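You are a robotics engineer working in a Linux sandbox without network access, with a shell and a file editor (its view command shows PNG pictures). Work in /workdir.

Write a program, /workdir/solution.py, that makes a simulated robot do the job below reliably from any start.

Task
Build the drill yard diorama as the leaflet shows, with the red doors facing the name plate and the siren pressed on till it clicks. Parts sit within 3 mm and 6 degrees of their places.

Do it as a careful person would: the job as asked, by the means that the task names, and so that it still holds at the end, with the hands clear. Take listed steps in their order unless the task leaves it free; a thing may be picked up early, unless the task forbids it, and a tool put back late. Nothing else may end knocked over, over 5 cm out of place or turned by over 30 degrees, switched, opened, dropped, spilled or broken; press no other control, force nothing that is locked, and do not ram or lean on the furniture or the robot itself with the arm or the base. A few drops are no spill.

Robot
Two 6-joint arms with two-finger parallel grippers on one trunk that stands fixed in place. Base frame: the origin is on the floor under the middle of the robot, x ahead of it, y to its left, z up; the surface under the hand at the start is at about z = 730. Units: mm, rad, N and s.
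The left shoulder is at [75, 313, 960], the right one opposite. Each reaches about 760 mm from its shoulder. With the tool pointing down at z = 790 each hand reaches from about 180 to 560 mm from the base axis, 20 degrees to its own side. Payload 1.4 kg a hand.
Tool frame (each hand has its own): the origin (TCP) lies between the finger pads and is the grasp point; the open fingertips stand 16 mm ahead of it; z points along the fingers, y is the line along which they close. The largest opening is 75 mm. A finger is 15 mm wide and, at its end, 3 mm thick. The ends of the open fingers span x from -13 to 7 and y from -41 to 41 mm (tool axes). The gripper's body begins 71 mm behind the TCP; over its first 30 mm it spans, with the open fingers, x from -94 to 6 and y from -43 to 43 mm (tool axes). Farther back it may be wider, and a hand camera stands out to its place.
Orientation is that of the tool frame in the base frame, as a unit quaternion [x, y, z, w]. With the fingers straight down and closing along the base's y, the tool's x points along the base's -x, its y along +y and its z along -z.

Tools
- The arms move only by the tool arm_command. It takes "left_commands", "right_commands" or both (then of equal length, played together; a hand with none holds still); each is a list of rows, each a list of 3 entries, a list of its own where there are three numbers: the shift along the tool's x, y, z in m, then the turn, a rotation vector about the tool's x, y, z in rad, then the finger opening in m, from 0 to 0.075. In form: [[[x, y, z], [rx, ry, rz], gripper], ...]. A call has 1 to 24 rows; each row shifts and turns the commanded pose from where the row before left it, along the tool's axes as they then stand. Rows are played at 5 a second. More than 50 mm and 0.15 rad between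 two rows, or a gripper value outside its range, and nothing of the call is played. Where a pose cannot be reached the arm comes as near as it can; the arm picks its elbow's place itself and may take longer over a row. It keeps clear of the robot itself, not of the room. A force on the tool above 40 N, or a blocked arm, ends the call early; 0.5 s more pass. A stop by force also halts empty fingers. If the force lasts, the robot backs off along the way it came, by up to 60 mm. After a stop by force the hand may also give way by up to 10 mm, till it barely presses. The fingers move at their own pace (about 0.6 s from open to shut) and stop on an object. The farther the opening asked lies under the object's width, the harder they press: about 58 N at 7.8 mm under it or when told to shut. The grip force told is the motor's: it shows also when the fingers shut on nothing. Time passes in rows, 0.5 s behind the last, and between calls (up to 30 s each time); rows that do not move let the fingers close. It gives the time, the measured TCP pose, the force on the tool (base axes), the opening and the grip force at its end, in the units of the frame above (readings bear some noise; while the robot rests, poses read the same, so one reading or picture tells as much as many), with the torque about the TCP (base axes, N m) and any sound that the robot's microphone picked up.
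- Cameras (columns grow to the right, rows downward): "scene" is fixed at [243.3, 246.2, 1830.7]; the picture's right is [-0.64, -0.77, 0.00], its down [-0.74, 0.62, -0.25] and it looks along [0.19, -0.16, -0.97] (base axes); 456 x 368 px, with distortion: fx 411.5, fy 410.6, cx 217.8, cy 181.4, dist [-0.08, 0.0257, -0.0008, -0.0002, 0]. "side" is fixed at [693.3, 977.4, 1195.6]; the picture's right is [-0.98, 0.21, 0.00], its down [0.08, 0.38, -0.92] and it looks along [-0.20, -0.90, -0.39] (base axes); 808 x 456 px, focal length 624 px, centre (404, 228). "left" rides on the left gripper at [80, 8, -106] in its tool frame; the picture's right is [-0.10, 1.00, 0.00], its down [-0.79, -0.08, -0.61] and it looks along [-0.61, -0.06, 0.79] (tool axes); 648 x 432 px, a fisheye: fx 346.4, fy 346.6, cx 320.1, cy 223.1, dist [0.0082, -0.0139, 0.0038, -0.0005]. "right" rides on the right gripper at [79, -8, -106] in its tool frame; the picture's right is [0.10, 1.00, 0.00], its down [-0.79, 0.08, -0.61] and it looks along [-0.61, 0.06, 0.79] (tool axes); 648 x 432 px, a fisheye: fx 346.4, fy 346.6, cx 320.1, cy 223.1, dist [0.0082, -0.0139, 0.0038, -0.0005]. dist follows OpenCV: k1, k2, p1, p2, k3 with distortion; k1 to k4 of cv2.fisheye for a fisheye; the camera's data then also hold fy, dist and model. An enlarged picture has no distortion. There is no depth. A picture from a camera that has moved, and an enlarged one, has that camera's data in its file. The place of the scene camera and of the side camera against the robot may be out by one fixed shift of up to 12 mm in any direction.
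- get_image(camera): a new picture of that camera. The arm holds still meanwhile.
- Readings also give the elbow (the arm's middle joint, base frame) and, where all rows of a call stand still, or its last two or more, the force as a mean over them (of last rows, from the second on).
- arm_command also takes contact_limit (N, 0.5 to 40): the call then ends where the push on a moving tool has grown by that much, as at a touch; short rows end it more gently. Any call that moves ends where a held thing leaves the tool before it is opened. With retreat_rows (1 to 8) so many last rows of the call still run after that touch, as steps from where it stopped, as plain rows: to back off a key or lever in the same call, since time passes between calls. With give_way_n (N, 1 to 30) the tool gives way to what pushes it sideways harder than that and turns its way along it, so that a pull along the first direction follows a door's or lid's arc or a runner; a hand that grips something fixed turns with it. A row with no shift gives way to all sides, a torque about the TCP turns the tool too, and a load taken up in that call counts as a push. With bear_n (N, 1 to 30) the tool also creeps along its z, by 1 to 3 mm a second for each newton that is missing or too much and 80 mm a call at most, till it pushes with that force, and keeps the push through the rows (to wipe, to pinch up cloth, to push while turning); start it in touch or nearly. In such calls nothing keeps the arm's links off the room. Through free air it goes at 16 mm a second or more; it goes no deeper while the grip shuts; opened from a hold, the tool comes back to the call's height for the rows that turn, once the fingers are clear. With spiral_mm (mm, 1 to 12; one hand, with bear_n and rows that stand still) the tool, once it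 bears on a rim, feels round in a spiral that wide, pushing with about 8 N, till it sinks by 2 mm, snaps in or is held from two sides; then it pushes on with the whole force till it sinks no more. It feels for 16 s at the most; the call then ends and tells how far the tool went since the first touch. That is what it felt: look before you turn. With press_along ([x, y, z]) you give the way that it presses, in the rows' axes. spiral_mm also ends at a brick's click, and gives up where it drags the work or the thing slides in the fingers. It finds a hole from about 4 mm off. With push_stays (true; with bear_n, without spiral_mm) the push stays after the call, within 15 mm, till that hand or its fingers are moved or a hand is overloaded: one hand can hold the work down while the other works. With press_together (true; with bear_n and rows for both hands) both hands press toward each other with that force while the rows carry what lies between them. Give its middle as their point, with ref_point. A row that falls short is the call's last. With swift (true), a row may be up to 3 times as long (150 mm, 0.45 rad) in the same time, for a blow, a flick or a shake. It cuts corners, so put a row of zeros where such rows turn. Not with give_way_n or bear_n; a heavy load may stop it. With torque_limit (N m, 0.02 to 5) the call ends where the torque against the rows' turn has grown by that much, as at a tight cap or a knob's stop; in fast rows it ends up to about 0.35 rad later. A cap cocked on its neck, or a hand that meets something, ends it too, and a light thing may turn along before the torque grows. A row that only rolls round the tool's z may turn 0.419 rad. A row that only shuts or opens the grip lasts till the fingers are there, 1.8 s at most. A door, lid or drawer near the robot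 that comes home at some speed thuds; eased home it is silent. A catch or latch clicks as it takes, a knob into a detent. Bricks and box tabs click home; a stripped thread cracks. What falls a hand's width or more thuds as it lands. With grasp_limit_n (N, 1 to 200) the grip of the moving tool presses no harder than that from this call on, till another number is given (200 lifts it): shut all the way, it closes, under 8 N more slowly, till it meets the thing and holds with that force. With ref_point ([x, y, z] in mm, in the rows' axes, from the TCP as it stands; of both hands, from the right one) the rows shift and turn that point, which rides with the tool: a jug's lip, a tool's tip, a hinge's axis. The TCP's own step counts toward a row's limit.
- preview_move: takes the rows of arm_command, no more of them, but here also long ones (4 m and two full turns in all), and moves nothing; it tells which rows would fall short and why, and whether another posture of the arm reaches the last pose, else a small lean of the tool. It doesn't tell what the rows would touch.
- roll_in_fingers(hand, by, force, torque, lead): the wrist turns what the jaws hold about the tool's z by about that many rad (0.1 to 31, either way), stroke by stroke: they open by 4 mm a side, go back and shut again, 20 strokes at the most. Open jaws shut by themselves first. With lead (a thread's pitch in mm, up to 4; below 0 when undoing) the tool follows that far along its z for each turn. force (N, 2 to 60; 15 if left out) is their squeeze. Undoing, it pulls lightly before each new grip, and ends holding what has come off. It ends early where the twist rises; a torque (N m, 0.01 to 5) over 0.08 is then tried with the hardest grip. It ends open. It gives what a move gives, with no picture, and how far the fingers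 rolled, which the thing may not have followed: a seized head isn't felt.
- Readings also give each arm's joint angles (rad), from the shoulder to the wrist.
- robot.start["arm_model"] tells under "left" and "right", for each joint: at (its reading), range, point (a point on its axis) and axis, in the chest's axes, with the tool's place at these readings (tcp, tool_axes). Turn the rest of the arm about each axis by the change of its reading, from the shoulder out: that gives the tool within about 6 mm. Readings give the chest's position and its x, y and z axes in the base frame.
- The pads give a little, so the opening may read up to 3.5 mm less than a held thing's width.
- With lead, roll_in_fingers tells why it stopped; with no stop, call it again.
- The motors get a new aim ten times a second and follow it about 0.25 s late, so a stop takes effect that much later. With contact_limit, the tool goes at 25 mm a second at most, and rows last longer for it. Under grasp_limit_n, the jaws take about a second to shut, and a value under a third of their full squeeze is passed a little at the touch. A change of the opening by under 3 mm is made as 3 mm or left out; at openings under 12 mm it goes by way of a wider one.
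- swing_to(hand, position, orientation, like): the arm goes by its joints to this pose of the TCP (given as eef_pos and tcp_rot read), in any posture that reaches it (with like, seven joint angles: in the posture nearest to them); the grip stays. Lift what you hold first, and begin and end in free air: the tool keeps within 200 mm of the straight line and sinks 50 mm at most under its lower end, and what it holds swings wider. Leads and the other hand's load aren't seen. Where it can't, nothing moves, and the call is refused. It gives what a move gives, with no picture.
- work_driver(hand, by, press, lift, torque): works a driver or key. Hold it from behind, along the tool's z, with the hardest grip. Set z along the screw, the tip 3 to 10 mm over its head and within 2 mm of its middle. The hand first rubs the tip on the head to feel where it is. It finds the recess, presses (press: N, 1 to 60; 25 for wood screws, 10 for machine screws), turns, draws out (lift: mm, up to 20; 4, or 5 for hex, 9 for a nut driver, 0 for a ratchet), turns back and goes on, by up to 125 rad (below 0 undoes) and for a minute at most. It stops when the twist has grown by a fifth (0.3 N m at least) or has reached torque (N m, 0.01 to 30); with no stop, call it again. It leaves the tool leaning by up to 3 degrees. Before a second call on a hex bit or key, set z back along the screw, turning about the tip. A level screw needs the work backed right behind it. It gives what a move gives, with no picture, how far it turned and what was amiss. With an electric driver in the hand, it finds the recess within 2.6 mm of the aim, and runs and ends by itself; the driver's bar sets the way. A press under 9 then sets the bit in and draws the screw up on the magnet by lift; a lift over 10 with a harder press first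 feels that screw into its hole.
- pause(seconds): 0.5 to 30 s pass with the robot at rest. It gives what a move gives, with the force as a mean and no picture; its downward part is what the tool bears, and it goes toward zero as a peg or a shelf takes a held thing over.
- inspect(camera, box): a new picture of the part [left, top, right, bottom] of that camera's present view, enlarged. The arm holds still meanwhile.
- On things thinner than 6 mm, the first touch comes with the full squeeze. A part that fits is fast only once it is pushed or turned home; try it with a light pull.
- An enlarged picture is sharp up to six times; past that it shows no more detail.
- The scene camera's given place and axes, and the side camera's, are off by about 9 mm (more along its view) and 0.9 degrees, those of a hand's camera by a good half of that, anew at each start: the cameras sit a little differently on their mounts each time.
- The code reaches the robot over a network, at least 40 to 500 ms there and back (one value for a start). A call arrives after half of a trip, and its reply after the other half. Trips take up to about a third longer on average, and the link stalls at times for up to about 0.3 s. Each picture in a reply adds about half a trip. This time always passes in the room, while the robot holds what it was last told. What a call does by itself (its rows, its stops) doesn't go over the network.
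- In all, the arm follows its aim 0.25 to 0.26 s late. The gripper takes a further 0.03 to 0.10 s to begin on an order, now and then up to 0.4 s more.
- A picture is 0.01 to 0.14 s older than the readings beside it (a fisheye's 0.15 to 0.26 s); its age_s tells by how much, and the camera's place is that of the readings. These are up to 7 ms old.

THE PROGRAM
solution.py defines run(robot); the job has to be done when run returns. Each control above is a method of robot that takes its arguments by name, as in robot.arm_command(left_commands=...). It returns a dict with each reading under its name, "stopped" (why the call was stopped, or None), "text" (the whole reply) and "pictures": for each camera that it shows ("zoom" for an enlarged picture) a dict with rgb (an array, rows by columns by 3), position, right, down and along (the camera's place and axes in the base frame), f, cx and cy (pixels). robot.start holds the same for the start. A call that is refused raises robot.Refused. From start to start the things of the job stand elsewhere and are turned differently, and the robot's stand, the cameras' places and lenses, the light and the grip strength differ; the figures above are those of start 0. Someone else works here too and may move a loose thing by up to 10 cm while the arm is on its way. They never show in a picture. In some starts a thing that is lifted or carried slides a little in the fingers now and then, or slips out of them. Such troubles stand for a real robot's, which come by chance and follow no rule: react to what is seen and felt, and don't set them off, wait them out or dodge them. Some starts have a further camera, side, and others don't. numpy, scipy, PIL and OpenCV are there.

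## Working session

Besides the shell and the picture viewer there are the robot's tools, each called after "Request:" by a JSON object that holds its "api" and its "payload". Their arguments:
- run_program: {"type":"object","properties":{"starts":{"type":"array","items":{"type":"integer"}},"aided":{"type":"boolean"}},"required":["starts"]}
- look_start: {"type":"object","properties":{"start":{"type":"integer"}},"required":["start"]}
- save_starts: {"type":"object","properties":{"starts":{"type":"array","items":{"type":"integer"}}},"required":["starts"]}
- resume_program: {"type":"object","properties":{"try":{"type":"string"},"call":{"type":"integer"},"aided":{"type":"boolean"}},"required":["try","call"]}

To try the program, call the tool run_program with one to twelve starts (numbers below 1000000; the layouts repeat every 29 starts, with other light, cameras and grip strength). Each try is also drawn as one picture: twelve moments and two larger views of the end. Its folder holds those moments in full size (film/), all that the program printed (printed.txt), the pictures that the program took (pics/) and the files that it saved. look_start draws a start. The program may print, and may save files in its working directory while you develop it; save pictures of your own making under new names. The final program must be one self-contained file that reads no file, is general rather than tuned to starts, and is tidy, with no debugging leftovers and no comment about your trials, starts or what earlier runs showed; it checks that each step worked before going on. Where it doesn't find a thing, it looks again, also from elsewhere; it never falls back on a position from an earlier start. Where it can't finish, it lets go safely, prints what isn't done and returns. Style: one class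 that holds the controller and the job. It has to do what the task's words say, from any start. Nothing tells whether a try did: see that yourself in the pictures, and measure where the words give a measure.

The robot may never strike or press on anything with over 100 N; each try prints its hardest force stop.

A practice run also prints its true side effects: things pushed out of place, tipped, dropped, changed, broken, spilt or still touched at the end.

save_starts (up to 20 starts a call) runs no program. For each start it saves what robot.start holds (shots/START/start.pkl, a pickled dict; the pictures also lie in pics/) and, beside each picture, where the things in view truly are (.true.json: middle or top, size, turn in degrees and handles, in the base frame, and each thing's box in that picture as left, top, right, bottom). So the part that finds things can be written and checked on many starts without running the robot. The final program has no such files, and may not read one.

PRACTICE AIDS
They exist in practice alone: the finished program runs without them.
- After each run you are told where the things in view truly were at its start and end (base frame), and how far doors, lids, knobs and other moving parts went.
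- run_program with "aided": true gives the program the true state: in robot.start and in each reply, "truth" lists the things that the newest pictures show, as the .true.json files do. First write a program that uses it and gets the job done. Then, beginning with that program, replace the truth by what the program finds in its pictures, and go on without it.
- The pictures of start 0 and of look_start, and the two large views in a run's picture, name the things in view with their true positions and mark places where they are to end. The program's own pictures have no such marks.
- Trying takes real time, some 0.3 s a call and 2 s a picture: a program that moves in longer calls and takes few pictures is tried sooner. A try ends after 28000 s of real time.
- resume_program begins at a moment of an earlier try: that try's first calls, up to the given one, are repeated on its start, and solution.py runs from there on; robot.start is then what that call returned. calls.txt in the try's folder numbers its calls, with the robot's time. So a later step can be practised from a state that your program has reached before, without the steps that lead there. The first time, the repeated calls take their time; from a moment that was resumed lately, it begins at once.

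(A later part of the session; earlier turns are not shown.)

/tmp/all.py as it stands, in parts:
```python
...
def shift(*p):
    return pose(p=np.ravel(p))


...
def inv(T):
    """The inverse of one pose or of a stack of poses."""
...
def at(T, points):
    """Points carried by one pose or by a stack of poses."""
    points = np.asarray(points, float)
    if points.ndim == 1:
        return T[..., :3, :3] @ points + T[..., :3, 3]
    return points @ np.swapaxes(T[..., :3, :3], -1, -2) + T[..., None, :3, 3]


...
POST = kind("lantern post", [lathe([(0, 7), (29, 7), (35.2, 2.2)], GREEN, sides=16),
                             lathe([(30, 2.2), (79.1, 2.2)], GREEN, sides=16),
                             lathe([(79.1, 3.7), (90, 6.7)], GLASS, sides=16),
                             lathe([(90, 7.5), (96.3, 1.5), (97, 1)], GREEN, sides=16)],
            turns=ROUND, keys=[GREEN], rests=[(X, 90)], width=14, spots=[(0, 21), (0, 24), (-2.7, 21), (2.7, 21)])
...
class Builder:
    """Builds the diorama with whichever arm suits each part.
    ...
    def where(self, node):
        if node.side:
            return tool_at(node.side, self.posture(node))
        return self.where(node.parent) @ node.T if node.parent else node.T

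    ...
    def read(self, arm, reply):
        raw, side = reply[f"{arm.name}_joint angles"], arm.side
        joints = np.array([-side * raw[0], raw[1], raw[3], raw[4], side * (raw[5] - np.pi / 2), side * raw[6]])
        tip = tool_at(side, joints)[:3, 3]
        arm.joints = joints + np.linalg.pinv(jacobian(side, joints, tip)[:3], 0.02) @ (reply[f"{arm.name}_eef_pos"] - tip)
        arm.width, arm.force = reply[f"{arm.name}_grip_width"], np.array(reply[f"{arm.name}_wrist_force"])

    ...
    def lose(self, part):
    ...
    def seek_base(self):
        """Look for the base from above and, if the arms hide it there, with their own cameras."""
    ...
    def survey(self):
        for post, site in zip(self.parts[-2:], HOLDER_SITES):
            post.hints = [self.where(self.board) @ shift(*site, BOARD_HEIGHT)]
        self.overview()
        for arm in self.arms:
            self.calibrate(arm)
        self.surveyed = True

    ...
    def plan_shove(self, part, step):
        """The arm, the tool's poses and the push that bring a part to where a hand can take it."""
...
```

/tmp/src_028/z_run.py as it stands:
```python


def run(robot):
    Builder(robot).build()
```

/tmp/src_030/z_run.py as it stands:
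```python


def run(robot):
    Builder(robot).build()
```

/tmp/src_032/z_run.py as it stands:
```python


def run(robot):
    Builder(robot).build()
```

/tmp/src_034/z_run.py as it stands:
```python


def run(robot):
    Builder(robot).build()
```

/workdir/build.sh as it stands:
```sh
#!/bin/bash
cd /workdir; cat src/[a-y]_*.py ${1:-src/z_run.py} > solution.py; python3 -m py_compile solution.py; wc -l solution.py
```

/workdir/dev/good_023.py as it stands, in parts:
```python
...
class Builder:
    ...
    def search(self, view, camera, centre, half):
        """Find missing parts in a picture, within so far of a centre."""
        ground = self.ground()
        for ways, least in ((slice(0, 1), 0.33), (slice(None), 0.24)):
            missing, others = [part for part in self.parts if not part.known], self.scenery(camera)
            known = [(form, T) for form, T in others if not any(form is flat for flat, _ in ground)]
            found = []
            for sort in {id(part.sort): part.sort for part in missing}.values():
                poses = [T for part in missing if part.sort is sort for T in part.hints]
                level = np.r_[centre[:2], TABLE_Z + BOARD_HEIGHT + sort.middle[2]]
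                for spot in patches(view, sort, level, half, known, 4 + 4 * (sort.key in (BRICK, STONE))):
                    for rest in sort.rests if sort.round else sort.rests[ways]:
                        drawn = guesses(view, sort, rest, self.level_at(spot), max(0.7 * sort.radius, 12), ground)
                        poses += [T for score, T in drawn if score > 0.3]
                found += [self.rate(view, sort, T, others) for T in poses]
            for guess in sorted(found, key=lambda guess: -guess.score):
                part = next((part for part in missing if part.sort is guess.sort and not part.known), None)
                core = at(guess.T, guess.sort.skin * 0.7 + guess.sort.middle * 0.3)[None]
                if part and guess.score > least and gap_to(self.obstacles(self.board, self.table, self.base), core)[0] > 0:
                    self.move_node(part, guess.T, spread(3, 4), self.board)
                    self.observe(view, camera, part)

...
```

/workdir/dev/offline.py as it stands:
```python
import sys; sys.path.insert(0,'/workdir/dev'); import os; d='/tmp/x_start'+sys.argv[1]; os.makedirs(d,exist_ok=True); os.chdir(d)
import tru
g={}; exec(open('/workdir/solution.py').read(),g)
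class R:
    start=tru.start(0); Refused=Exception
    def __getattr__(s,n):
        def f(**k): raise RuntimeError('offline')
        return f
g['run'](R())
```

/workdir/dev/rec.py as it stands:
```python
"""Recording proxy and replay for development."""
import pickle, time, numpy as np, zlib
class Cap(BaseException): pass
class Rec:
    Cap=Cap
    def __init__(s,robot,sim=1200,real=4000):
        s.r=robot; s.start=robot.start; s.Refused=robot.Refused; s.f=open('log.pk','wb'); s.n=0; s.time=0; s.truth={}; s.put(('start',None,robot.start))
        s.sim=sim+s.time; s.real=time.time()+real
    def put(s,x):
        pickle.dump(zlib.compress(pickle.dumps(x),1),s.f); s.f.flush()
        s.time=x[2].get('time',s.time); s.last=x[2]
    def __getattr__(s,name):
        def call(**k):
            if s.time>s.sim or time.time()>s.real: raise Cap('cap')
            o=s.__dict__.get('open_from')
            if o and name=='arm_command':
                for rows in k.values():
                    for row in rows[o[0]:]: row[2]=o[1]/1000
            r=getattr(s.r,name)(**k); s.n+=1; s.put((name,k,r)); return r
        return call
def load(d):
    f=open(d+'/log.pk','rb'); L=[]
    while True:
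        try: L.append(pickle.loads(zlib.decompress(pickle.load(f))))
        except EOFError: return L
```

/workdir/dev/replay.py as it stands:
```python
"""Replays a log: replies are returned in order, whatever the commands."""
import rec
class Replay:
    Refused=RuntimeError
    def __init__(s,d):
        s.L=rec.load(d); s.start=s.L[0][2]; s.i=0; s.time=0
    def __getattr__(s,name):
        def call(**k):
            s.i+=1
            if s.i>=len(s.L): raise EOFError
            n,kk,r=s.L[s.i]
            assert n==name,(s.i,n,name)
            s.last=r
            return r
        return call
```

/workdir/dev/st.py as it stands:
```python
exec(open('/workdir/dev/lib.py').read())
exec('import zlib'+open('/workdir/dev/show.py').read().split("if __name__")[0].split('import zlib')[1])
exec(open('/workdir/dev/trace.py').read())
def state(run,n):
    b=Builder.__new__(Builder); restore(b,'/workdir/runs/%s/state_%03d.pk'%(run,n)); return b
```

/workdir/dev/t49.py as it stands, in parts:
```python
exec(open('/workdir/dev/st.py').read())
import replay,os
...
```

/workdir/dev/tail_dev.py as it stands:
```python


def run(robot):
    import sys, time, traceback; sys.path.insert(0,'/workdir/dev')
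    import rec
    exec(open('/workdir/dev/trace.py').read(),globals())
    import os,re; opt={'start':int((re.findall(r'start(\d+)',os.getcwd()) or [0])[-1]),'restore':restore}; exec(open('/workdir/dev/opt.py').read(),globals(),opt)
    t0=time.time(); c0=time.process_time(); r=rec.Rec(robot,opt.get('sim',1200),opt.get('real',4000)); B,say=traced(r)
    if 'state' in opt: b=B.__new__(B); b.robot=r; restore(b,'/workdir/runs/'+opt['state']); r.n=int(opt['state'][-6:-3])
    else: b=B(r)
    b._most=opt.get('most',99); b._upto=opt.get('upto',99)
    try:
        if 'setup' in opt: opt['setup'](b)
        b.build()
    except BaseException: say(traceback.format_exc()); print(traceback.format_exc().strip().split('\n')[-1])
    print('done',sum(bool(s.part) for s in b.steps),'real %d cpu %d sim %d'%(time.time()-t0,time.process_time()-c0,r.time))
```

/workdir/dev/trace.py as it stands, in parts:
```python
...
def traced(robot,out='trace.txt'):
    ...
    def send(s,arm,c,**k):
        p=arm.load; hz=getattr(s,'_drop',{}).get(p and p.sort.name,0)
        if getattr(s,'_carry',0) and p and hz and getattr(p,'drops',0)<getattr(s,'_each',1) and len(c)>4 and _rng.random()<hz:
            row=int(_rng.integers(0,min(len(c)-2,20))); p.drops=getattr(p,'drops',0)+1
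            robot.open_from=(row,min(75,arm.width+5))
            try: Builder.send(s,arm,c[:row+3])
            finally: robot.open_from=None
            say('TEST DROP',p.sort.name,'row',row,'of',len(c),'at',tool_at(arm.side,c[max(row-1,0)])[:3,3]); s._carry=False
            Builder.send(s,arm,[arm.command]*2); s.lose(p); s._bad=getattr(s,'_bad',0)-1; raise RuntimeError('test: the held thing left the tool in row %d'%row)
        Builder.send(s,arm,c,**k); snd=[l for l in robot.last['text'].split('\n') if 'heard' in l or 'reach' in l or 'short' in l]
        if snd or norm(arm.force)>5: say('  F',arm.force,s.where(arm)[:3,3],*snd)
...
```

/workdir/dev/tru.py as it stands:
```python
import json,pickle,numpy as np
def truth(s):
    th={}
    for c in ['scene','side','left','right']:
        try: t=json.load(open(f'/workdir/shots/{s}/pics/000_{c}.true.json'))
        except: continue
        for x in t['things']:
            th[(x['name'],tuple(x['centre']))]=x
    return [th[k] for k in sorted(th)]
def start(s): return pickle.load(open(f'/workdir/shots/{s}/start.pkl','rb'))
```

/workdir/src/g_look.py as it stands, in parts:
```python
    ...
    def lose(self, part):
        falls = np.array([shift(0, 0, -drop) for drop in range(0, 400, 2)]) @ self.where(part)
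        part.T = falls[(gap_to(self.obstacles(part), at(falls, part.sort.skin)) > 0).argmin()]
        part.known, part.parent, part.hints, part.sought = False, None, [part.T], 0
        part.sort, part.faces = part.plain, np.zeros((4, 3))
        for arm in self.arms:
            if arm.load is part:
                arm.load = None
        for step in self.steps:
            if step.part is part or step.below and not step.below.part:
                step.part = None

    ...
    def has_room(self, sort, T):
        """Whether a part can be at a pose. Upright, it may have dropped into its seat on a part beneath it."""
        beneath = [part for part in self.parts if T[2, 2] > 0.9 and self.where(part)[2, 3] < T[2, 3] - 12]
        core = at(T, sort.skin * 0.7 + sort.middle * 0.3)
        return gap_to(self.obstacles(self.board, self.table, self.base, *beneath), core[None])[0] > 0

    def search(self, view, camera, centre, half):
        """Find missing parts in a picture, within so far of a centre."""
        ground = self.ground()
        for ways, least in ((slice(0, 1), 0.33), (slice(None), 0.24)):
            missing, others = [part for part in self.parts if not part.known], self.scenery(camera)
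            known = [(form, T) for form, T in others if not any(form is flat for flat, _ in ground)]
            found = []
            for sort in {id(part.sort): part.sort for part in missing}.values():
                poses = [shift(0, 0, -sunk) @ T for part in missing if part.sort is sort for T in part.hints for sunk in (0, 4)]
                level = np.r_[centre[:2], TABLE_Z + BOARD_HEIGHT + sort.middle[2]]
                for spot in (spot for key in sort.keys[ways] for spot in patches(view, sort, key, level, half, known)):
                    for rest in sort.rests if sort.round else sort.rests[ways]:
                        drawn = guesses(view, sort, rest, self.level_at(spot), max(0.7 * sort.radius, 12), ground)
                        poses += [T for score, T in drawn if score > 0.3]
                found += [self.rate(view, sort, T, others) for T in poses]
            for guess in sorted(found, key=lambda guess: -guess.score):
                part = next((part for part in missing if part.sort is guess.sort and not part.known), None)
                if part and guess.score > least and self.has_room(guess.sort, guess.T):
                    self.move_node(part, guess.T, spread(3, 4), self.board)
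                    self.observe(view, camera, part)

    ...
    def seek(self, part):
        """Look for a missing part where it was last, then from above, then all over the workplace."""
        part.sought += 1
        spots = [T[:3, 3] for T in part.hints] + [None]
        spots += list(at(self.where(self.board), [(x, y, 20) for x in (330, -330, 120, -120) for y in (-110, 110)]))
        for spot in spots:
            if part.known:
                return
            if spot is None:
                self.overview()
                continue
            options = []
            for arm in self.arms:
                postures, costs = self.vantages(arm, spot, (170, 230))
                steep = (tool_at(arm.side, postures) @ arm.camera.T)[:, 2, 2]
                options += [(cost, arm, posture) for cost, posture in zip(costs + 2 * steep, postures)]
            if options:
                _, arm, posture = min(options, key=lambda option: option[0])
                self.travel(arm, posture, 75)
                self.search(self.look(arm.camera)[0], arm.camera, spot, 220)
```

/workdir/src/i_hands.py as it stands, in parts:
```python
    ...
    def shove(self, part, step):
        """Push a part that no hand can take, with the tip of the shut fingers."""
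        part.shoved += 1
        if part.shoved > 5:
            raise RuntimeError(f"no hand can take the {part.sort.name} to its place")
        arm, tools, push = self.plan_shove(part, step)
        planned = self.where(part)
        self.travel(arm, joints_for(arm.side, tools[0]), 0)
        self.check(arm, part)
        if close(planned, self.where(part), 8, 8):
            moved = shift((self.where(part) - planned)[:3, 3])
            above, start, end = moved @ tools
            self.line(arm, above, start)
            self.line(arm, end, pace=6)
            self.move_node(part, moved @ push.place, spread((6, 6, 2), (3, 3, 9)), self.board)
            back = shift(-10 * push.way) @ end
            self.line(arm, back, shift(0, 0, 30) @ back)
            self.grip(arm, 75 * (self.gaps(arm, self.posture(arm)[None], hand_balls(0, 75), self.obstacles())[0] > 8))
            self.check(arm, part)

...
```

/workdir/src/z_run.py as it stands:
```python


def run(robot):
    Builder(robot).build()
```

View /tmp/s.png

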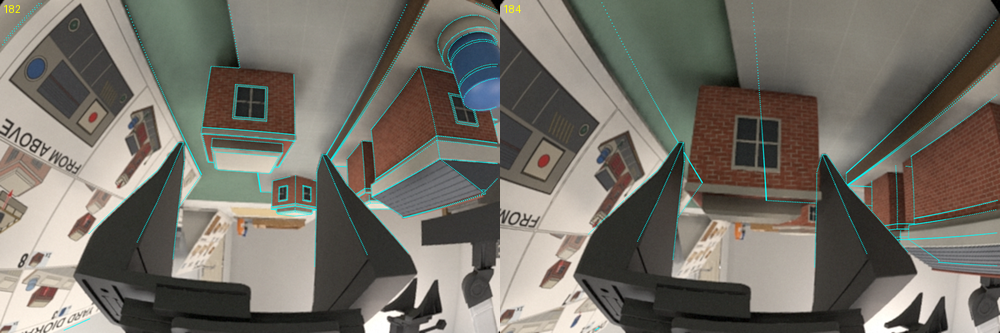

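```bash
cd /workdir; python3 - <<'E'
import sys; sys.path.insert(0,'/workdir/dev'); from ed import *
sub('g_look','''self.where(part)[2, 3] < T[2, 3] - 12]''','''at(self.where(part), part.sort.middle)[2] < T[2, 3]]''')
sub('i_hands','''        arm, tools, push = self.plan_shove(part, step)
''','''        if part.sort is POST and self.where(part)[2, 2] > 0.97:  # in its socket it must not be pushed, so find it anew
            self.lose(part)
            raise RuntimeError(f"no hand gets at the {part.sort.name}")
        arm, tools, push = self.plan_shove(part, step)
''')
E
cat > dev/t51.py <<'E'
exec(open('/workdir/dev/st.py').read())
import replay,os,glob
os.chdir('/tmp')
for run in sys.argv[1:]:
    r=replay.Replay('/workdir/runs/'+run); r.Cap=EOFError
    type(r).n=property(lambda s:s.i)
    b=Builder(r)
    try: b.seek_base(); b.calibrate=lambda a:None; b.survey()
    except Exception as e: print('err',repr(e))
    print(run[-3:],sum(p.known for p in b.parts),[(inv(b.where(b.board))[:3]@b.where(p)[:,3]).round().astype(int).tolist() if p.known else None for p in b.parts[-2:]],flush=True)
E
(python3 dev/t51.py 034_start{263,265,267,268,272,276} > /tmp/a.txt & python3 dev/t51.py 034_start{277,278,285,286,287,288} > /tmp/b.txt; wait); cat /tmp/a.txt /tmp/b.txt
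```

```text
263 10 [[322, 91, 3], [322, 31, 4]]
265 10 [[320, 90, 6], [320, 30, 7]]
267 10 [[320, 30, 4], [321, 90, 4]]
268 10 [[321, 90, 6], [320, 30, 18]]
272 10 [[322, 30, 4], [322, 90, 4]]
276 10 [[320, 90, 4], [320, 29, 4]]
277 10 [[321, 90, 5], [321, 29, 6]]
278 10 [[320, 30, 5], [320, 90, 9]]
285 10 [[320, 31, 4], [321, 91, 5]]
286 10 [[321, 90, 6], [321, 30, 7]]
287 10 [[321, 30, 6], [321, 91, 5]]
288 10 [[320, 90, 6], [321, 29, 6]]
```

```bash
cd /workdir; python3 - <<'E'
import sys; sys.path.insert(0,'/workdir/dev'); from ed import *
sub('g_look','poses = [shift(0, 0, -sunk) @ T for part in missing if part.sort is sort for T in part.hints for sunk in (0, 4)]','poses = [T for part in missing if part.sort is sort for T in part.hints]')
sub('g_look','''        part.known, part.parent, part.hints, part.sought = False, None, [part.T], 0
''','''        part.hints = [part.T, shift(0, 0, -5) @ part.T]  # where it would land, or deeper if a seat is there
        part.known, part.parent, part.sought = False, None, 0
''')
sub('g_look','spots = [T[:3, 3] for T in part.hints] + [None]','spots = [T[:3, 3] for T in part.hints[:1]] + [None]')
E
(python3 dev/t51.py 034_start{263,265,267,268,272,276} > /tmp/a.txt & python3 dev/t51.py 034_start{277,278,285,286,287,288} > /tmp/b.txt; wait); cat /tmp/a.txt /tmp/b.txt | tr '\n' ' '; echo; grep -c . runs/034_start265/trace.txt; grep -v "withdraw\|  F \|plan_p\|miss \|see \|load\|grip\|aim\|put " runs/034_start265/trace.txt | awk '/pick siren/{f=1} f' | cut -c1-110 | head -34
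```

```text
263 10 [[322, 91, 3], [322, 31, 4]] 265 10 [[319, 90, 10], [318, 31, 16]] 267 10 [[320, 90, 8], [320, 30, 8]] 268 10 [[320, 90, 9], [320, 30, 18]] 272 10 [[323, 30, 3], [322, 90, 4]] 276 10 [[319, 91, 7], [320, 30, 8]] 277 10 [[321, 29, 6], [321, 90, 7]] 278 10 [[320, 90, 9], [320, 30, 9]] 285 10 [[320, 30, 8], [320, 91, 8]] 286 10 [[321, 90, 6], [320, 30, 9]] 287 10 [[321, 30, 6], [321, 91, 5]] 288 10 [[319, 90, 9], [320, 30, 9]] 
605
233   343  pick siren siren
233   343     -> left at [ 285.1 -110.9  736.6] pinch [ 0.  3. 10.] tilt 6 
235   359   reconsider left siren
245   371     -> board [344.8 250.4 743.1] tilt 5
251   394   lower left 
254   396      misfit [ 4.6 -0.9  2.9] 0.4d
257   399      misfit [ 4.7 -1.1  2.8] 0.7d
257   399   release left board
261   403    reconsider left siren
262   403  pick siren siren
262   403     -> left at [349.4 247.6 742.7] pinch [0. 0. 9.] tilt 39 
265   422   reconsider left siren
275   433     -> roof deck [488.3 161.5 920.6] tilt 50
278   449     -> roof deck [488.5 161.1 920.5] tilt 44
302   477   lower left 
305   479      misfit [ 0.9 -1.6  8. ] 1.7d
317   487   lower left 
320   489      misfit [-0.1  0.1  3.1] 2.2d
320   489    press left
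329   500   release left roof deck
333   504    reconsider left siren
334   504    misfit [-0.2 -0.1  1.9] 3.2d
334   504  SEATED siren
334   504  pick lantern post lantern post
334   504     -> right at [ 480.  -231.5  732. ] pinch [-0.  0. 24.] tilt 44 
344   521     -> base [418.  199.4 738. ] tilt 45
356   533   lower right 
359   536      misfit [-0.2  0.6 12.6] 0.8d
362   538      misfit [-0.8  2.9 13.9] 0.7d
368   543   lower right 
371   545      misfit [ 0.  -0.  15.5] 0.4d
374   548      misfit [-0.1  0.4  4.5] 1.3d
377   550      misfit [-0.2  0.6  1.9] 0.9d
377   550   release right base
```

```bash
cd /workdir; sed -i 's/row=int(_rng.integers(0,min(len(c)-2,20)))/row=int(_rng.integers(2,max(3,min(len(c)-2,getattr(s,"_rows",20)))))/' dev/trace.py; cat > dev/opt.py <<'E'
sim=2000; real=6500; most=12
def setup(b,start=start):
    b._drop={'water butt':.45,'pump house':.45,'roof':.5,'ground storey':.4,'window storey':.35,'roof deck':.6,'siren':.7,'lantern post':.7}; b._each=1; b._rows=11
E
./build.sh dev/tail_dev.py; timeout 500 python3 dev/offline.py 150 | uniq -c | tail -3; rm -rf /tmp/src_035; cp -r src /tmp/src_035
```

```text
2063 solution.py
     13 Setback: offline
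      1 rec.Cap: setbacks
      1 done 0 real 0 cpu 0 sim 0
```

Request:
{"api": "run_program", "payload": {"starts": [292,295,299,302,306,309,312,315], "aided": true}}

```text
start 292: the program ran to its end; ended at 981 s after 753 calls; force stops 0; side effects: none; picture: runs/035_start292/film.png
truly, at the start (base frame, mm): tower ground storey middle [308.0, 311.0, 768.0], turned 69.0 degrees; tower window storey middle [590.0, 145.0, 765.0], turned -38.0 degrees; tower window storey middle [480.0, 456.0, 768.0], turned -14.0 degrees; tower roof deck middle [371.0, 424.0, 754.0], turned -84.0 degrees; model pump house middle [537.0, -135.0, 767.0], turned -95.0 degrees; pump house roof middle [417.0, -112.0, 752.0], turned -90.0 degrees; model water butt middle [290.0, -238.0, 758.0], turned 36.0 degrees; model lantern post middle [442.0, -217.0, 787.0], turned -90.0 degrees; model lantern post middle [502.0, -217.0, 787.0], turned -90.0 degrees; model siren middle [286.0, -8.0, 748.0], turned -131.0 degrees; diorama base middle [412.0, 103.0, 750.0], turned -90.0 degrees; diorama project board middle [412.0, 103.0, 739.0], turned -90.0 degrees; diorama leaflet middle [746.0, 32.0, 863.0], turned -95.0 degrees
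truly, at the end (base frame, mm): tower ground storey middle [437.0, 175.0, 782.0], turned -90.0 degrees; tower window storey middle [437.0, 176.0, 832.0], turned -90.0 degrees; tower window storey middle [436.0, 176.0, 882.0], turned -180.0 degrees; tower roof deck middle [437.0, 176.0, 918.0], turned 90.0 degrees; model pump house middle [438.0, 76.0, 781.0], turned -90.0 degrees; pump house roof middle [438.0, 76.0, 814.0], turned -90.0 degrees; model water butt middle [447.0, -1.0, 772.0], turned -24.0 degrees; model lantern post middle [366.0, 211.0, 792.0], turned -151.0 degrees; model lantern post middle [367.0, -5.0, 792.0], turned 118.0 degrees; model siren middle [437.0, 176.0, 936.0], turned -71.0 degrees; diorama base middle [412.0, 103.0, 750.0], turned -90.0 degrees
Setback: the lantern post does not go into its place
Setback: the lantern post does not go into its place
The diorama is built.
done 10 real 2246 cpu 208 sim 981

start 295: the program ran to its end; ended at 905 s after 487 calls; force stops 0; side effects: none; picture: runs/035_start295/film.png
truly, at the start (base frame, mm): tower ground storey middle [328.0, 85.0, 768.0], turned 166.0 degrees; tower window storey middle [538.0, 329.0, 768.0], turned 4.0 degrees; tower window storey middle [591.0, 177.0, 768.0], turned 102.0 degrees; tower roof deck middle [364.0, 339.0, 754.0], turned 112.0 degrees; model pump house middle [582.0, 43.0, 767.0], turned 84.0 degrees; pump house roof middle [310.0, -57.0, 752.0], turned -34.0 degrees; model water butt middle [384.0, -326.0, 758.0], turned -34.0 degrees; model lantern post middle [492.0, -317.0, 787.0], turned -90.0 degrees; model lantern post middle [552.0, -317.0, 787.0], turned -90.0 degrees; model siren middle [355.0, -216.0,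 748.0], turned -172.0 degrees; diorama base middle [462.0, 3.0, 750.0], turned -90.0 degrees; diorama project board middle [462.0, 3.0, 739.0], turned -90.0 degrees
truly, at the end (base frame, mm): tower ground storey middle [486.0, 75.0, 782.0], turned -90.0 degrees; tower window storey middle [486.0, 76.0, 832.0], turned -90.0 degrees; tower window storey middle [486.0, 76.0, 882.0], turned 90.0 degrees; tower roof deck middle [486.0, 76.0, 918.0], turned -90.0 degrees; model pump house middle [488.0, -25.0, 781.0], turned -90.0 degrees; pump house roof middle [489.0, -25.0, 814.0], turned 90.0 degrees; model water butt middle [496.0, -101.0, 772.0], turned 136.0 degrees; model lantern post middle [416.0, 111.0, 792.0], turned -164.0 degrees; model lantern post middle [416.0, -105.0, 792.0], turned 131.0 degrees; model siren middle [486.0, 76.0, 936.0], turned 170.0 degrees; diorama base middle [462.0, 3.0, 750.0], turned -90.0 degrees; diorama project board middle [462.0, 3.0, 739.0], turned -90.0 degrees
Setback: the roof deck is not where it was
The diorama is built.
done 10 real 1663 cpu 157 sim 905

start 299: the program ran to its end; ended at 938 s after 605 calls; force stops 0; side effects: none; picture: runs/035_start299/film.png
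truly, at the start (base frame, mm): tower ground storey middle [362.0, 303.0, 768.0], turned -90.0 degrees; tower window storey middle [541.0, 224.0, 768.0], turned 27.0 degrees; tower window storey middle [565.0, 109.0, 768.0], turned -10.0 degrees; tower roof deck middle [335.0, 474.0, 754.0], turned 55.0 degrees; model pump house middle [585.0, -198.0, 765.0], turned 7.0 degrees; pump house roof middle [248.0, -57.0, 752.0], turned 157.0 degrees; model water butt middle [346.0, -236.0, 758.0], turned -166.0 degrees; model lantern post middle [442.0, -217.0, 787.0], turned -90.0 degrees; model lantern post middle [502.0, -217.0, 787.0], turned -90.0 degrees; model siren middle [242.0, 23.0, 739.0], turned 49.0 degrees; diorama base middle [412.0, 103.0, 750.0], turned -90.0 degrees; diorama project board middle [412.0, 103.0, 739.0], turned -90.0 degrees; diorama leaflet middle [744.0, 168.0, 863.0], turned -88.0 degrees
truly, at the end (base frame, mm): tower ground storey middle [436.0, 174.0, 782.0], turned -90.0 degrees; tower window storey middle [436.0, 174.0, 882.0], turned 90.0 degrees; tower window storey middle [436.0, 174.0, 832.0], turned 0.0 degrees; tower roof deck middle [436.0, 173.0, 918.0], turned 90.0 degrees; model pump house middle [438.0, 75.0, 781.0], turned -90.0 degrees; pump house roof middle [438.0, 75.0, 814.0], turned -90.0 degrees; model water butt middle [446.0, -1.0, 772.0], turned 62.0 degrees; model lantern post middle [366.0, 211.0, 792.0], turned -168.0 degrees; model lantern post middle [366.0, -5.0, 792.0], turned 155.0 degrees; model siren middle [436.0, 173.0, 936.0], turned -76.0 degrees
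Setback: the left arm does not reach that far
Setback: the siren is not to be seen in the fingers
Setback: the lantern post is not where it was
The diorama is built.
done 10 real 1890 cpu 207 sim 938

start 302: the program ran to its end; ended at 1028 s after 416 calls; force stops 0; side effects: none; picture: runs/035_start302/film.png
truly, at the start (base frame, mm): tower ground storey middle [308.0, 255.0, 768.0], turned 89.0 degrees; tower window storey middle [543.0, 116.0, 768.0], turned -31.0 degrees; tower window storey middle [520.0, 421.0, 768.0], turned -169.0 degrees; tower roof deck middle [321.0, 370.0, 754.0], turned -59.0 degrees; model pump house middle [542.0, -79.0, 767.0], turned -85.0 degrees; pump house roof middle [243.0, -18.0, 751.0], turned 179.0 degrees; model water butt middle [328.0, -291.0, 758.0], turned -88.0 degrees; model lantern post middle [442.0, -267.0, 787.0], turned -90.0 degrees; model lantern post middle [502.0, -267.0, 787.0], turned -90.0 degrees; model siren middle [384.0, -171.0, 748.0], turned 28.0 degrees; diorama base middle [412.0, 53.0, 750.0], turned -90.0 degrees; diorama project board middle [412.0, 53.0, 739.0], turned -90.0 degrees
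truly, at the end (base frame, mm): tower ground storey middle [436.0, 125.0, 782.0], turned -90.0 degrees; tower window storey middle [435.0, 125.0, 832.0], turned -90.0 degrees; tower window storey middle [435.0, 124.0, 882.0], turned -180.0 degrees; tower roof deck middle [435.0, 124.0, 918.0], turned 90.0 degrees; model pump house middle [438.0, 25.0, 781.0], turned -90.0 degrees; pump house roof middle [438.0, 25.0, 814.0], turned -90.0 degrees; model water butt middle [446.0, -51.0, 772.0], turned 119.0 degrees; model lantern post middle [442.0, -267.0, 787.0], turned -90.0 degrees; model lantern post middle [502.0, -267.0, 787.0], turned -90.0 degrees; model siren middle [499.0, -37.0, 748.0], turned 15.0 degrees; diorama base middle [412.0, 53.0, 750.0], turned -90.0 degrees
Setback: the left arm was stopped: stopped in row 5 (left hand): the held thing left the t
Setback: the left arm was stopped: stopped in row 4 (left hand): the held thing left the t
Setback: no hand can take the siren to its place
Setback: no hand can take the siren to its place
Setback: no hand can take the siren to its place
Setback: no hand can take the siren to its place
Setback: no hand can take the siren to its place
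Setback: no hand can take the siren to its place
Setback: no hand can take the siren to its place
Setback: no hand can take the siren to its place
Setback: no hand can take the siren to its place
Not in place: siren, lantern post, lantern post.
done 7 real 1758 cpu 317 sim 1027

start 306: the program ran to its end; ended at 744 s after 446 calls; force stops 0; side effects: none; picture: runs/035_start306/film.png
truly, at the start (base frame, mm): tower ground storey middle [377.0, 287.0, 768.0], turned 77.0 degrees; tower window storey middle [562.0, 351.0, 768.0], turned -78.0 degrees; tower window storey middle [465.0, 324.0, 768.0], turned 73.0 degrees; tower roof deck middle [369.0, 426.0, 754.0], turned 11.0 degrees; model pump house middle [550.0, 154.0, 767.0], turned -23.0 degrees; pump house roof middle [386.0, -136.0, 752.0], turned -123.0 degrees; model water butt middle [360.0, -294.0, 749.0], turned 59.0 degrees; model lantern post middle [442.0, -217.0, 787.0], turned -90.0 degrees; model lantern post middle [502.0, -217.0, 787.0], turned -90.0 degrees; model siren middle [257.0, -146.0, 748.0], turned 130.0 degrees; diorama base middle [412.0, 103.0, 750.0], turned -90.0 degrees; diorama project board middle [412.0, 103.0, 739.0], turned -90.0 degrees; diorama leaflet middle [733.0, 206.0, 863.0], turned -92.0 degrees
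truly, at the end (base frame, mm): tower ground storey middle [436.0, 175.0, 782.0], turned -90.0 degrees; tower window storey middle [437.0, 174.0, 882.0], turned 180.0 degrees; tower window storey middle [437.0, 174.0, 832.0], turned -90.0 degrees; tower roof deck middle [437.0, 174.0, 918.0], turned 90.0 degrees; model pump house middle [438.0, 75.0, 781.0], turned -90.0 degrees; pump house roof middle [438.0, 75.0, 814.0], turned 90.0 degrees; model water butt middle [447.0, -1.0, 772.0], turned 102.0 degrees; model lantern post middle [366.0, 211.0, 792.0], turned -108.0 degrees; model lantern post middle [366.0, -5.0, 793.0], turned 147.0 degrees; model siren middle [437.0, 174.0, 936.0], turned -106.0 degrees; diorama base middle [412.0, 103.0, 750.0], turned -90.0 degrees
Setback: the left arm was stopped: stopped in row 6 (left hand): the held thing left the t
Setback: the left arm was stopped: stopped in row 1 (left hand): the held thing left the t
The diorama is built.
done 10 real 1325 cpu 100 sim 743

start 309: the program ran to its end; ended at 223 s after 140 calls; force stops 0; side effects: none; picture: runs/035_start309/film.png
truly, at the start (base frame, mm): tower ground storey middle [276.0, 106.0, 768.0], turned 87.0 degrees; tower window storey middle [550.0, 117.0, 768.0], turned -64.0 degrees; tower window storey middle [568.0, 317.0, 768.0], turned 15.0 degrees; tower roof deck middle [324.0, 344.0, 754.0], turned 93.0 degrees; model pump house middle [496.0, -349.0, 764.0], turned -100.0 degrees; pump house roof middle [444.0, -186.0, 752.0], turned -176.0 degrees; model water butt middle [269.0, -277.0, 758.0], turned 32.0 degrees; model lantern post middle [442.0, -267.0, 787.0], turned -90.0 degrees; model lantern post middle [502.0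, -267.0, 787.0], turned -90.0 degrees; model siren middle [280.0, -80.0, 748.0], turned 136.0 degrees; diorama base middle [412.0, 53.0, 750.0], turned -90.0 degrees; diorama project board middle [412.0, 53.0, 739.0], turned -90.0 degrees
truly, at the end (base frame, mm): tower ground storey middle [276.0, 106.0, 768.0], turned 87.0 degrees; tower window storey middle [550.0, 117.0, 768.0], turned -64.0 degrees; tower window storey middle [568.0, 317.0, 768.0], turned 15.0 degrees; tower roof deck middle [324.0, 344.0, 754.0], turned 93.0 degrees; model pump house middle [613.0, -442.0, 756.0], turned 108.0 degrees; pump house roof middle [444.0, -186.0, 752.0], turned -176.0 degrees; model water butt middle [446.0, -51.0, 772.0], turned 149.0 degrees; model lantern post middle [442.0, -267.0, 787.0], turned -90.0 degrees; model lantern post middle [501.0, -260.0, 788.0], turned -90.0 degrees; model siren middle [280.0, -80.0, 748.0], turned 136.0 degrees; diorama base middle [412.0, 53.0, 750.0], turned -90.0 degrees; diorama project board middle [412.0, 53.0, 739.0], turned -90.0 degrees
Setback: the pump house is nowhere to be seen
Setback: the pump house is nowhere to be seen
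Setback: the pump house is nowhere to be seen
Setback: the pump house is nowhere to be seen
Setback: the pump house is nowhere to be seen
Setback: the pump house is nowhere to be seen
Setback: the pump house is nowhere to be seen
Setback: the pump house is nowhere to be seen
Setback: the pump house is nowhere to be seen
Not in place: pump house, roof, ground storey, window storey, window storey, roof deck, si
done 1 real 348 cpu 36 sim 223

start 312: the program ran to its end; ended at 874 s after 474 calls; force stops 0; side effects: none; picture: runs/035_start312/film.png
truly, at the start (base frame, mm): tower ground storey middle [268.0, 178.0, 768.0], turned -94.0 degrees; tower window storey middle [536.0, -21.0, 768.0], turned -153.0 degrees; tower window storey middle [537.0, 129.0, 768.0], turned 155.0 degrees; tower roof deck middle [253.0, 26.0, 754.0], turned 62.0 degrees; model pump house middle [556.0, -183.0, 767.0], turned -92.0 degrees; pump house roof middle [417.0, -212.0, 752.0], turned -90.0 degrees; model water butt middle [355.0, -266.0, 758.0], turned 115.0 degrees; model lantern post middle [442.0, -317.0, 787.0], turned -90.0 degrees; model lantern post middle [502.0, -317.0, 787.0], turned -90.0 degrees; model siren middle [312.0, -121.0, 748.0], turned -37.0 degrees; diorama base middle [412.0, 3.0, 750.0], turned -90.0 degrees; diorama project board middle [412.0, 3.0, 739.0], turned -90.0 degrees
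truly, at the end (base frame, mm): tower ground storey middle [436.0, 75.0, 782.0], turned -90.0 degrees; tower window storey middle [436.0, 74.0, 882.0], turned -179.0 degrees; tower window storey middle [437.0, 74.0, 832.0], turned 91.0 degrees; tower roof deck middle [436.0, 74.0, 918.0], turned 91.0 degrees; model pump house middle [438.0, -25.0, 781.0], turned -90.0 degrees; pump house roof middle [438.0, -26.0, 814.0], turned 90.0 degrees; model water butt middle [446.0, -101.0, 772.0], turned 28.0 degrees; model lantern post middle [366.0, 111.0, 792.0], turned 121.0 degrees; model lantern post middle [366.0, -105.0, 792.0], turned -119.0 degrees; model siren middle [436.0, 74.0, 936.0], turned 102.0 degrees; diorama base middle [412.0, 3.0, 750.0], turned -90.0 degrees; diorama project board middle [412.0, 3.0, 739.0], turned -90.0 degrees
Setback: the right arm was stopped: stopped in row 6 (right hand): the held thing left the
Setback: the left arm has no free way
Setback: the left arm has no free way
The diorama is built.
done 10 real 1549 cpu 128 sim 873

start 315: the program ran to its end; ended at 604 s after 405 calls; force stops 0; side effects: none; picture: runs/035_start315/film.png
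truly, at the start (base frame, mm): tower ground storey middle [333.0, 312.0, 768.0], turned 25.0 degrees; tower window storey middle [634.0, 278.0, 766.0], turned -125.0 degrees; tower window storey middle [473.0, 303.0, 768.0], turned 151.0 degrees; tower roof deck middle [355.0, 471.0, 754.0], turned 63.0 degrees; model pump house middle [440.0, -296.0, 764.0], turned -158.0 degrees; pump house roof middle [464.0, -95.0, 752.0], turned 84.0 degrees; model water butt middle [399.0, -160.0, 758.0], turned 85.0 degrees; model lantern post middle [492.0, -217.0, 787.0], turned -90.0 degrees; model lantern post middle [552.0, -217.0, 787.0], turned -90.0 degrees; model siren middle [349.0, -103.0, 748.0], turned 115.0 degrees; diorama base middle [462.0, 103.0, 750.0], turned -90.0 degrees; diorama project board middle [462.0, 103.0, 739.0], turned -90.0 degrees
truly, at the end (base frame, mm): tower ground storey middle [486.0, 175.0, 782.0], turned -90.0 degrees; tower window storey middle [485.0, 175.0, 882.0], turned -90.0 degrees; tower window storey middle [485.0, 175.0, 832.0], turned -180.0 degrees; tower roof deck middle [485.0, 176.0, 918.0], turned -180.0 degrees; model pump house middle [488.0, 75.0, 781.0], turned -90.0 degrees; pump house roof middle [487.0, 75.0, 814.0], turned 90.0 degrees; model water butt middle [496.0, -1.0, 772.0], turned -5.0 degrees; model lantern post middle [416.0, 211.0, 792.0], turned -65.0 degrees; model lantern post middle [416.0, -5.0, 792.0], turned 148.0 degrees; model siren middle [485.0, 176.0, 936.0], turned 60.0 degrees
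The diorama is built.
done 10 real 1141 cpu 100 sim 603
```

```bash
cd /workdir; for r in runs/035_*; do echo -n "${r: -3}:$(grep -c 'TEST DROP' $r/trace.txt)+$(grep -c '!!.*stopped.*left the tool' $r/trace.txt) "; done; echo; awk '/pick pump house/{f=1} f' runs/035_start309/trace.txt | grep -v "withdraw\|plan_p\|miss " | sed 's/NO [a-z ]* [0-9./]* [0-9.]*mm [0-9.]*d;*//g' | cut -c1-130 | head -42
```

```text
292:5+0 295:6+0 299:6+0 302:8+2 306:5+2 309:1+0 312:5+1 315:5+0 
 63    87  pick pump house pump house
 63    87     -> right at [ 491.5 -346.2  729.8] pinch [-36.   0.  36.] tilt 22 
 65    94   see right base 0.49/226 0.5mm 0.1d; pump h 0.55/223 1.1mm 0.8d
 67    97   see right base 0.53/98 2.7mm 0.3d; pump h 0.59/222 0.4mm 0.2d; 
 69   101   grip 0 -> 51.8
 71   102   see right base 0.39/204 1.2mm 0.2d
 71   102     load 0.46 [36.4 -0.  10.1] axis [-26   0 -97] anchor [36.2  0.1 10.2]
 71   102  put right
 71   102     -> base [432.7  26.4 747.3] tilt 15
 72   106   TEST DROP pump house row 6 of 19 at [ 499.4 -270.1 1010.2]
 73   111   lose pump house
 73   111   !! RuntimeError('test: the held thing left the tool in row 6')
 74   112   grip 35 -> 35.0
 75   113  seek pump house
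 77   116   see right base 0.42/221 1.6mm 0.2d;  
 77   116   overview
 86   123    see scene base 0.50/219 0.0mm 0.0d; board 0.55/239 0.1mm 0.0d
 88   128   see right base 0.43/196 1.7mm 0.6d; 
 90   131   see right board 0.64/242 3.3mm 0.4d; 
 93   139   see left base 0.53/47 1.8mm 0.2d; board 0.41/248 1.6mm 0.2d; 
 95   142   see left base 0.60/201 1.3mm 0.2d; 
 98   148   see right base 0.42/212 3.9mm 0.4d
100   151   see right base 0.37/213 4.0mm 0.3d
103   159   see left base 0.51/226 1.6mm 0.2d
105   162   see left base 0.55/206 2.9mm 0.4d
105   162  seek pump house
108   170   see right base 0.42/51 1.6mm 0.1d; board 0.70/243 1.8mm 0.2d; 
108   170   overview
116   173    see scene base 0.50/219 0.0mm 0.0d; board 0.54/238 0.1mm 0.0d
118   178   see right base 0.43/191 1.5mm 0.5d; 
120   181   see right board 0.65/242 2.5mm 0.3d; 
123   188   see left base 0.59/91 1.4mm 0.2d
125   191   see left base 0.59/226 1.8mm 0.2d; 
128   198   see right base 0.42/212 3.6mm 0.4d
130   201   see right base 0.38/212 3.8mm 0.4d; 
133   208   see left base 0.50/229 1.3mm 0.1d
135   211   see left base 0.54/207 1.6mm 0.2d
```

```bash
cd /workdir; ls; cat build.sh; wc -l src/*.py; cat dev/opt.py | head -30; diff -rq src /tmp/src_035
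```

```text
__pycache__
build.sh
dev
pics
runs
shots
solution.py
src
start0
#!/bin/bash
cd /workdir; cat src/[a-y]_*.py ${1:-src/z_run.py} > solution.py; python3 -m py_compile solution.py; wc -l solution.py
    95 src/a_geom.py
    56 src/b_shapes.py
   185 src/b_things.py
   313 src/c_vision.py
   185 src/d_arm.py
   129 src/e_belief.py
   210 src/f_motion.py
   366 src/g_look.py
   156 src/h_plan.py
   254 src/i_hands.py
    98 src/j_job.py
     4 src/z_run.py
  2051 total
sim=2000; real=6500; most=12
def setup(b,start=start):
    b._drop={'water butt':.45,'pump house':.45,'roof':.5,'ground storey':.4,'window storey':.35,'roof deck':.6,'siren':.7,'lantern post':.7}; b._each=1; b._rows=11
```

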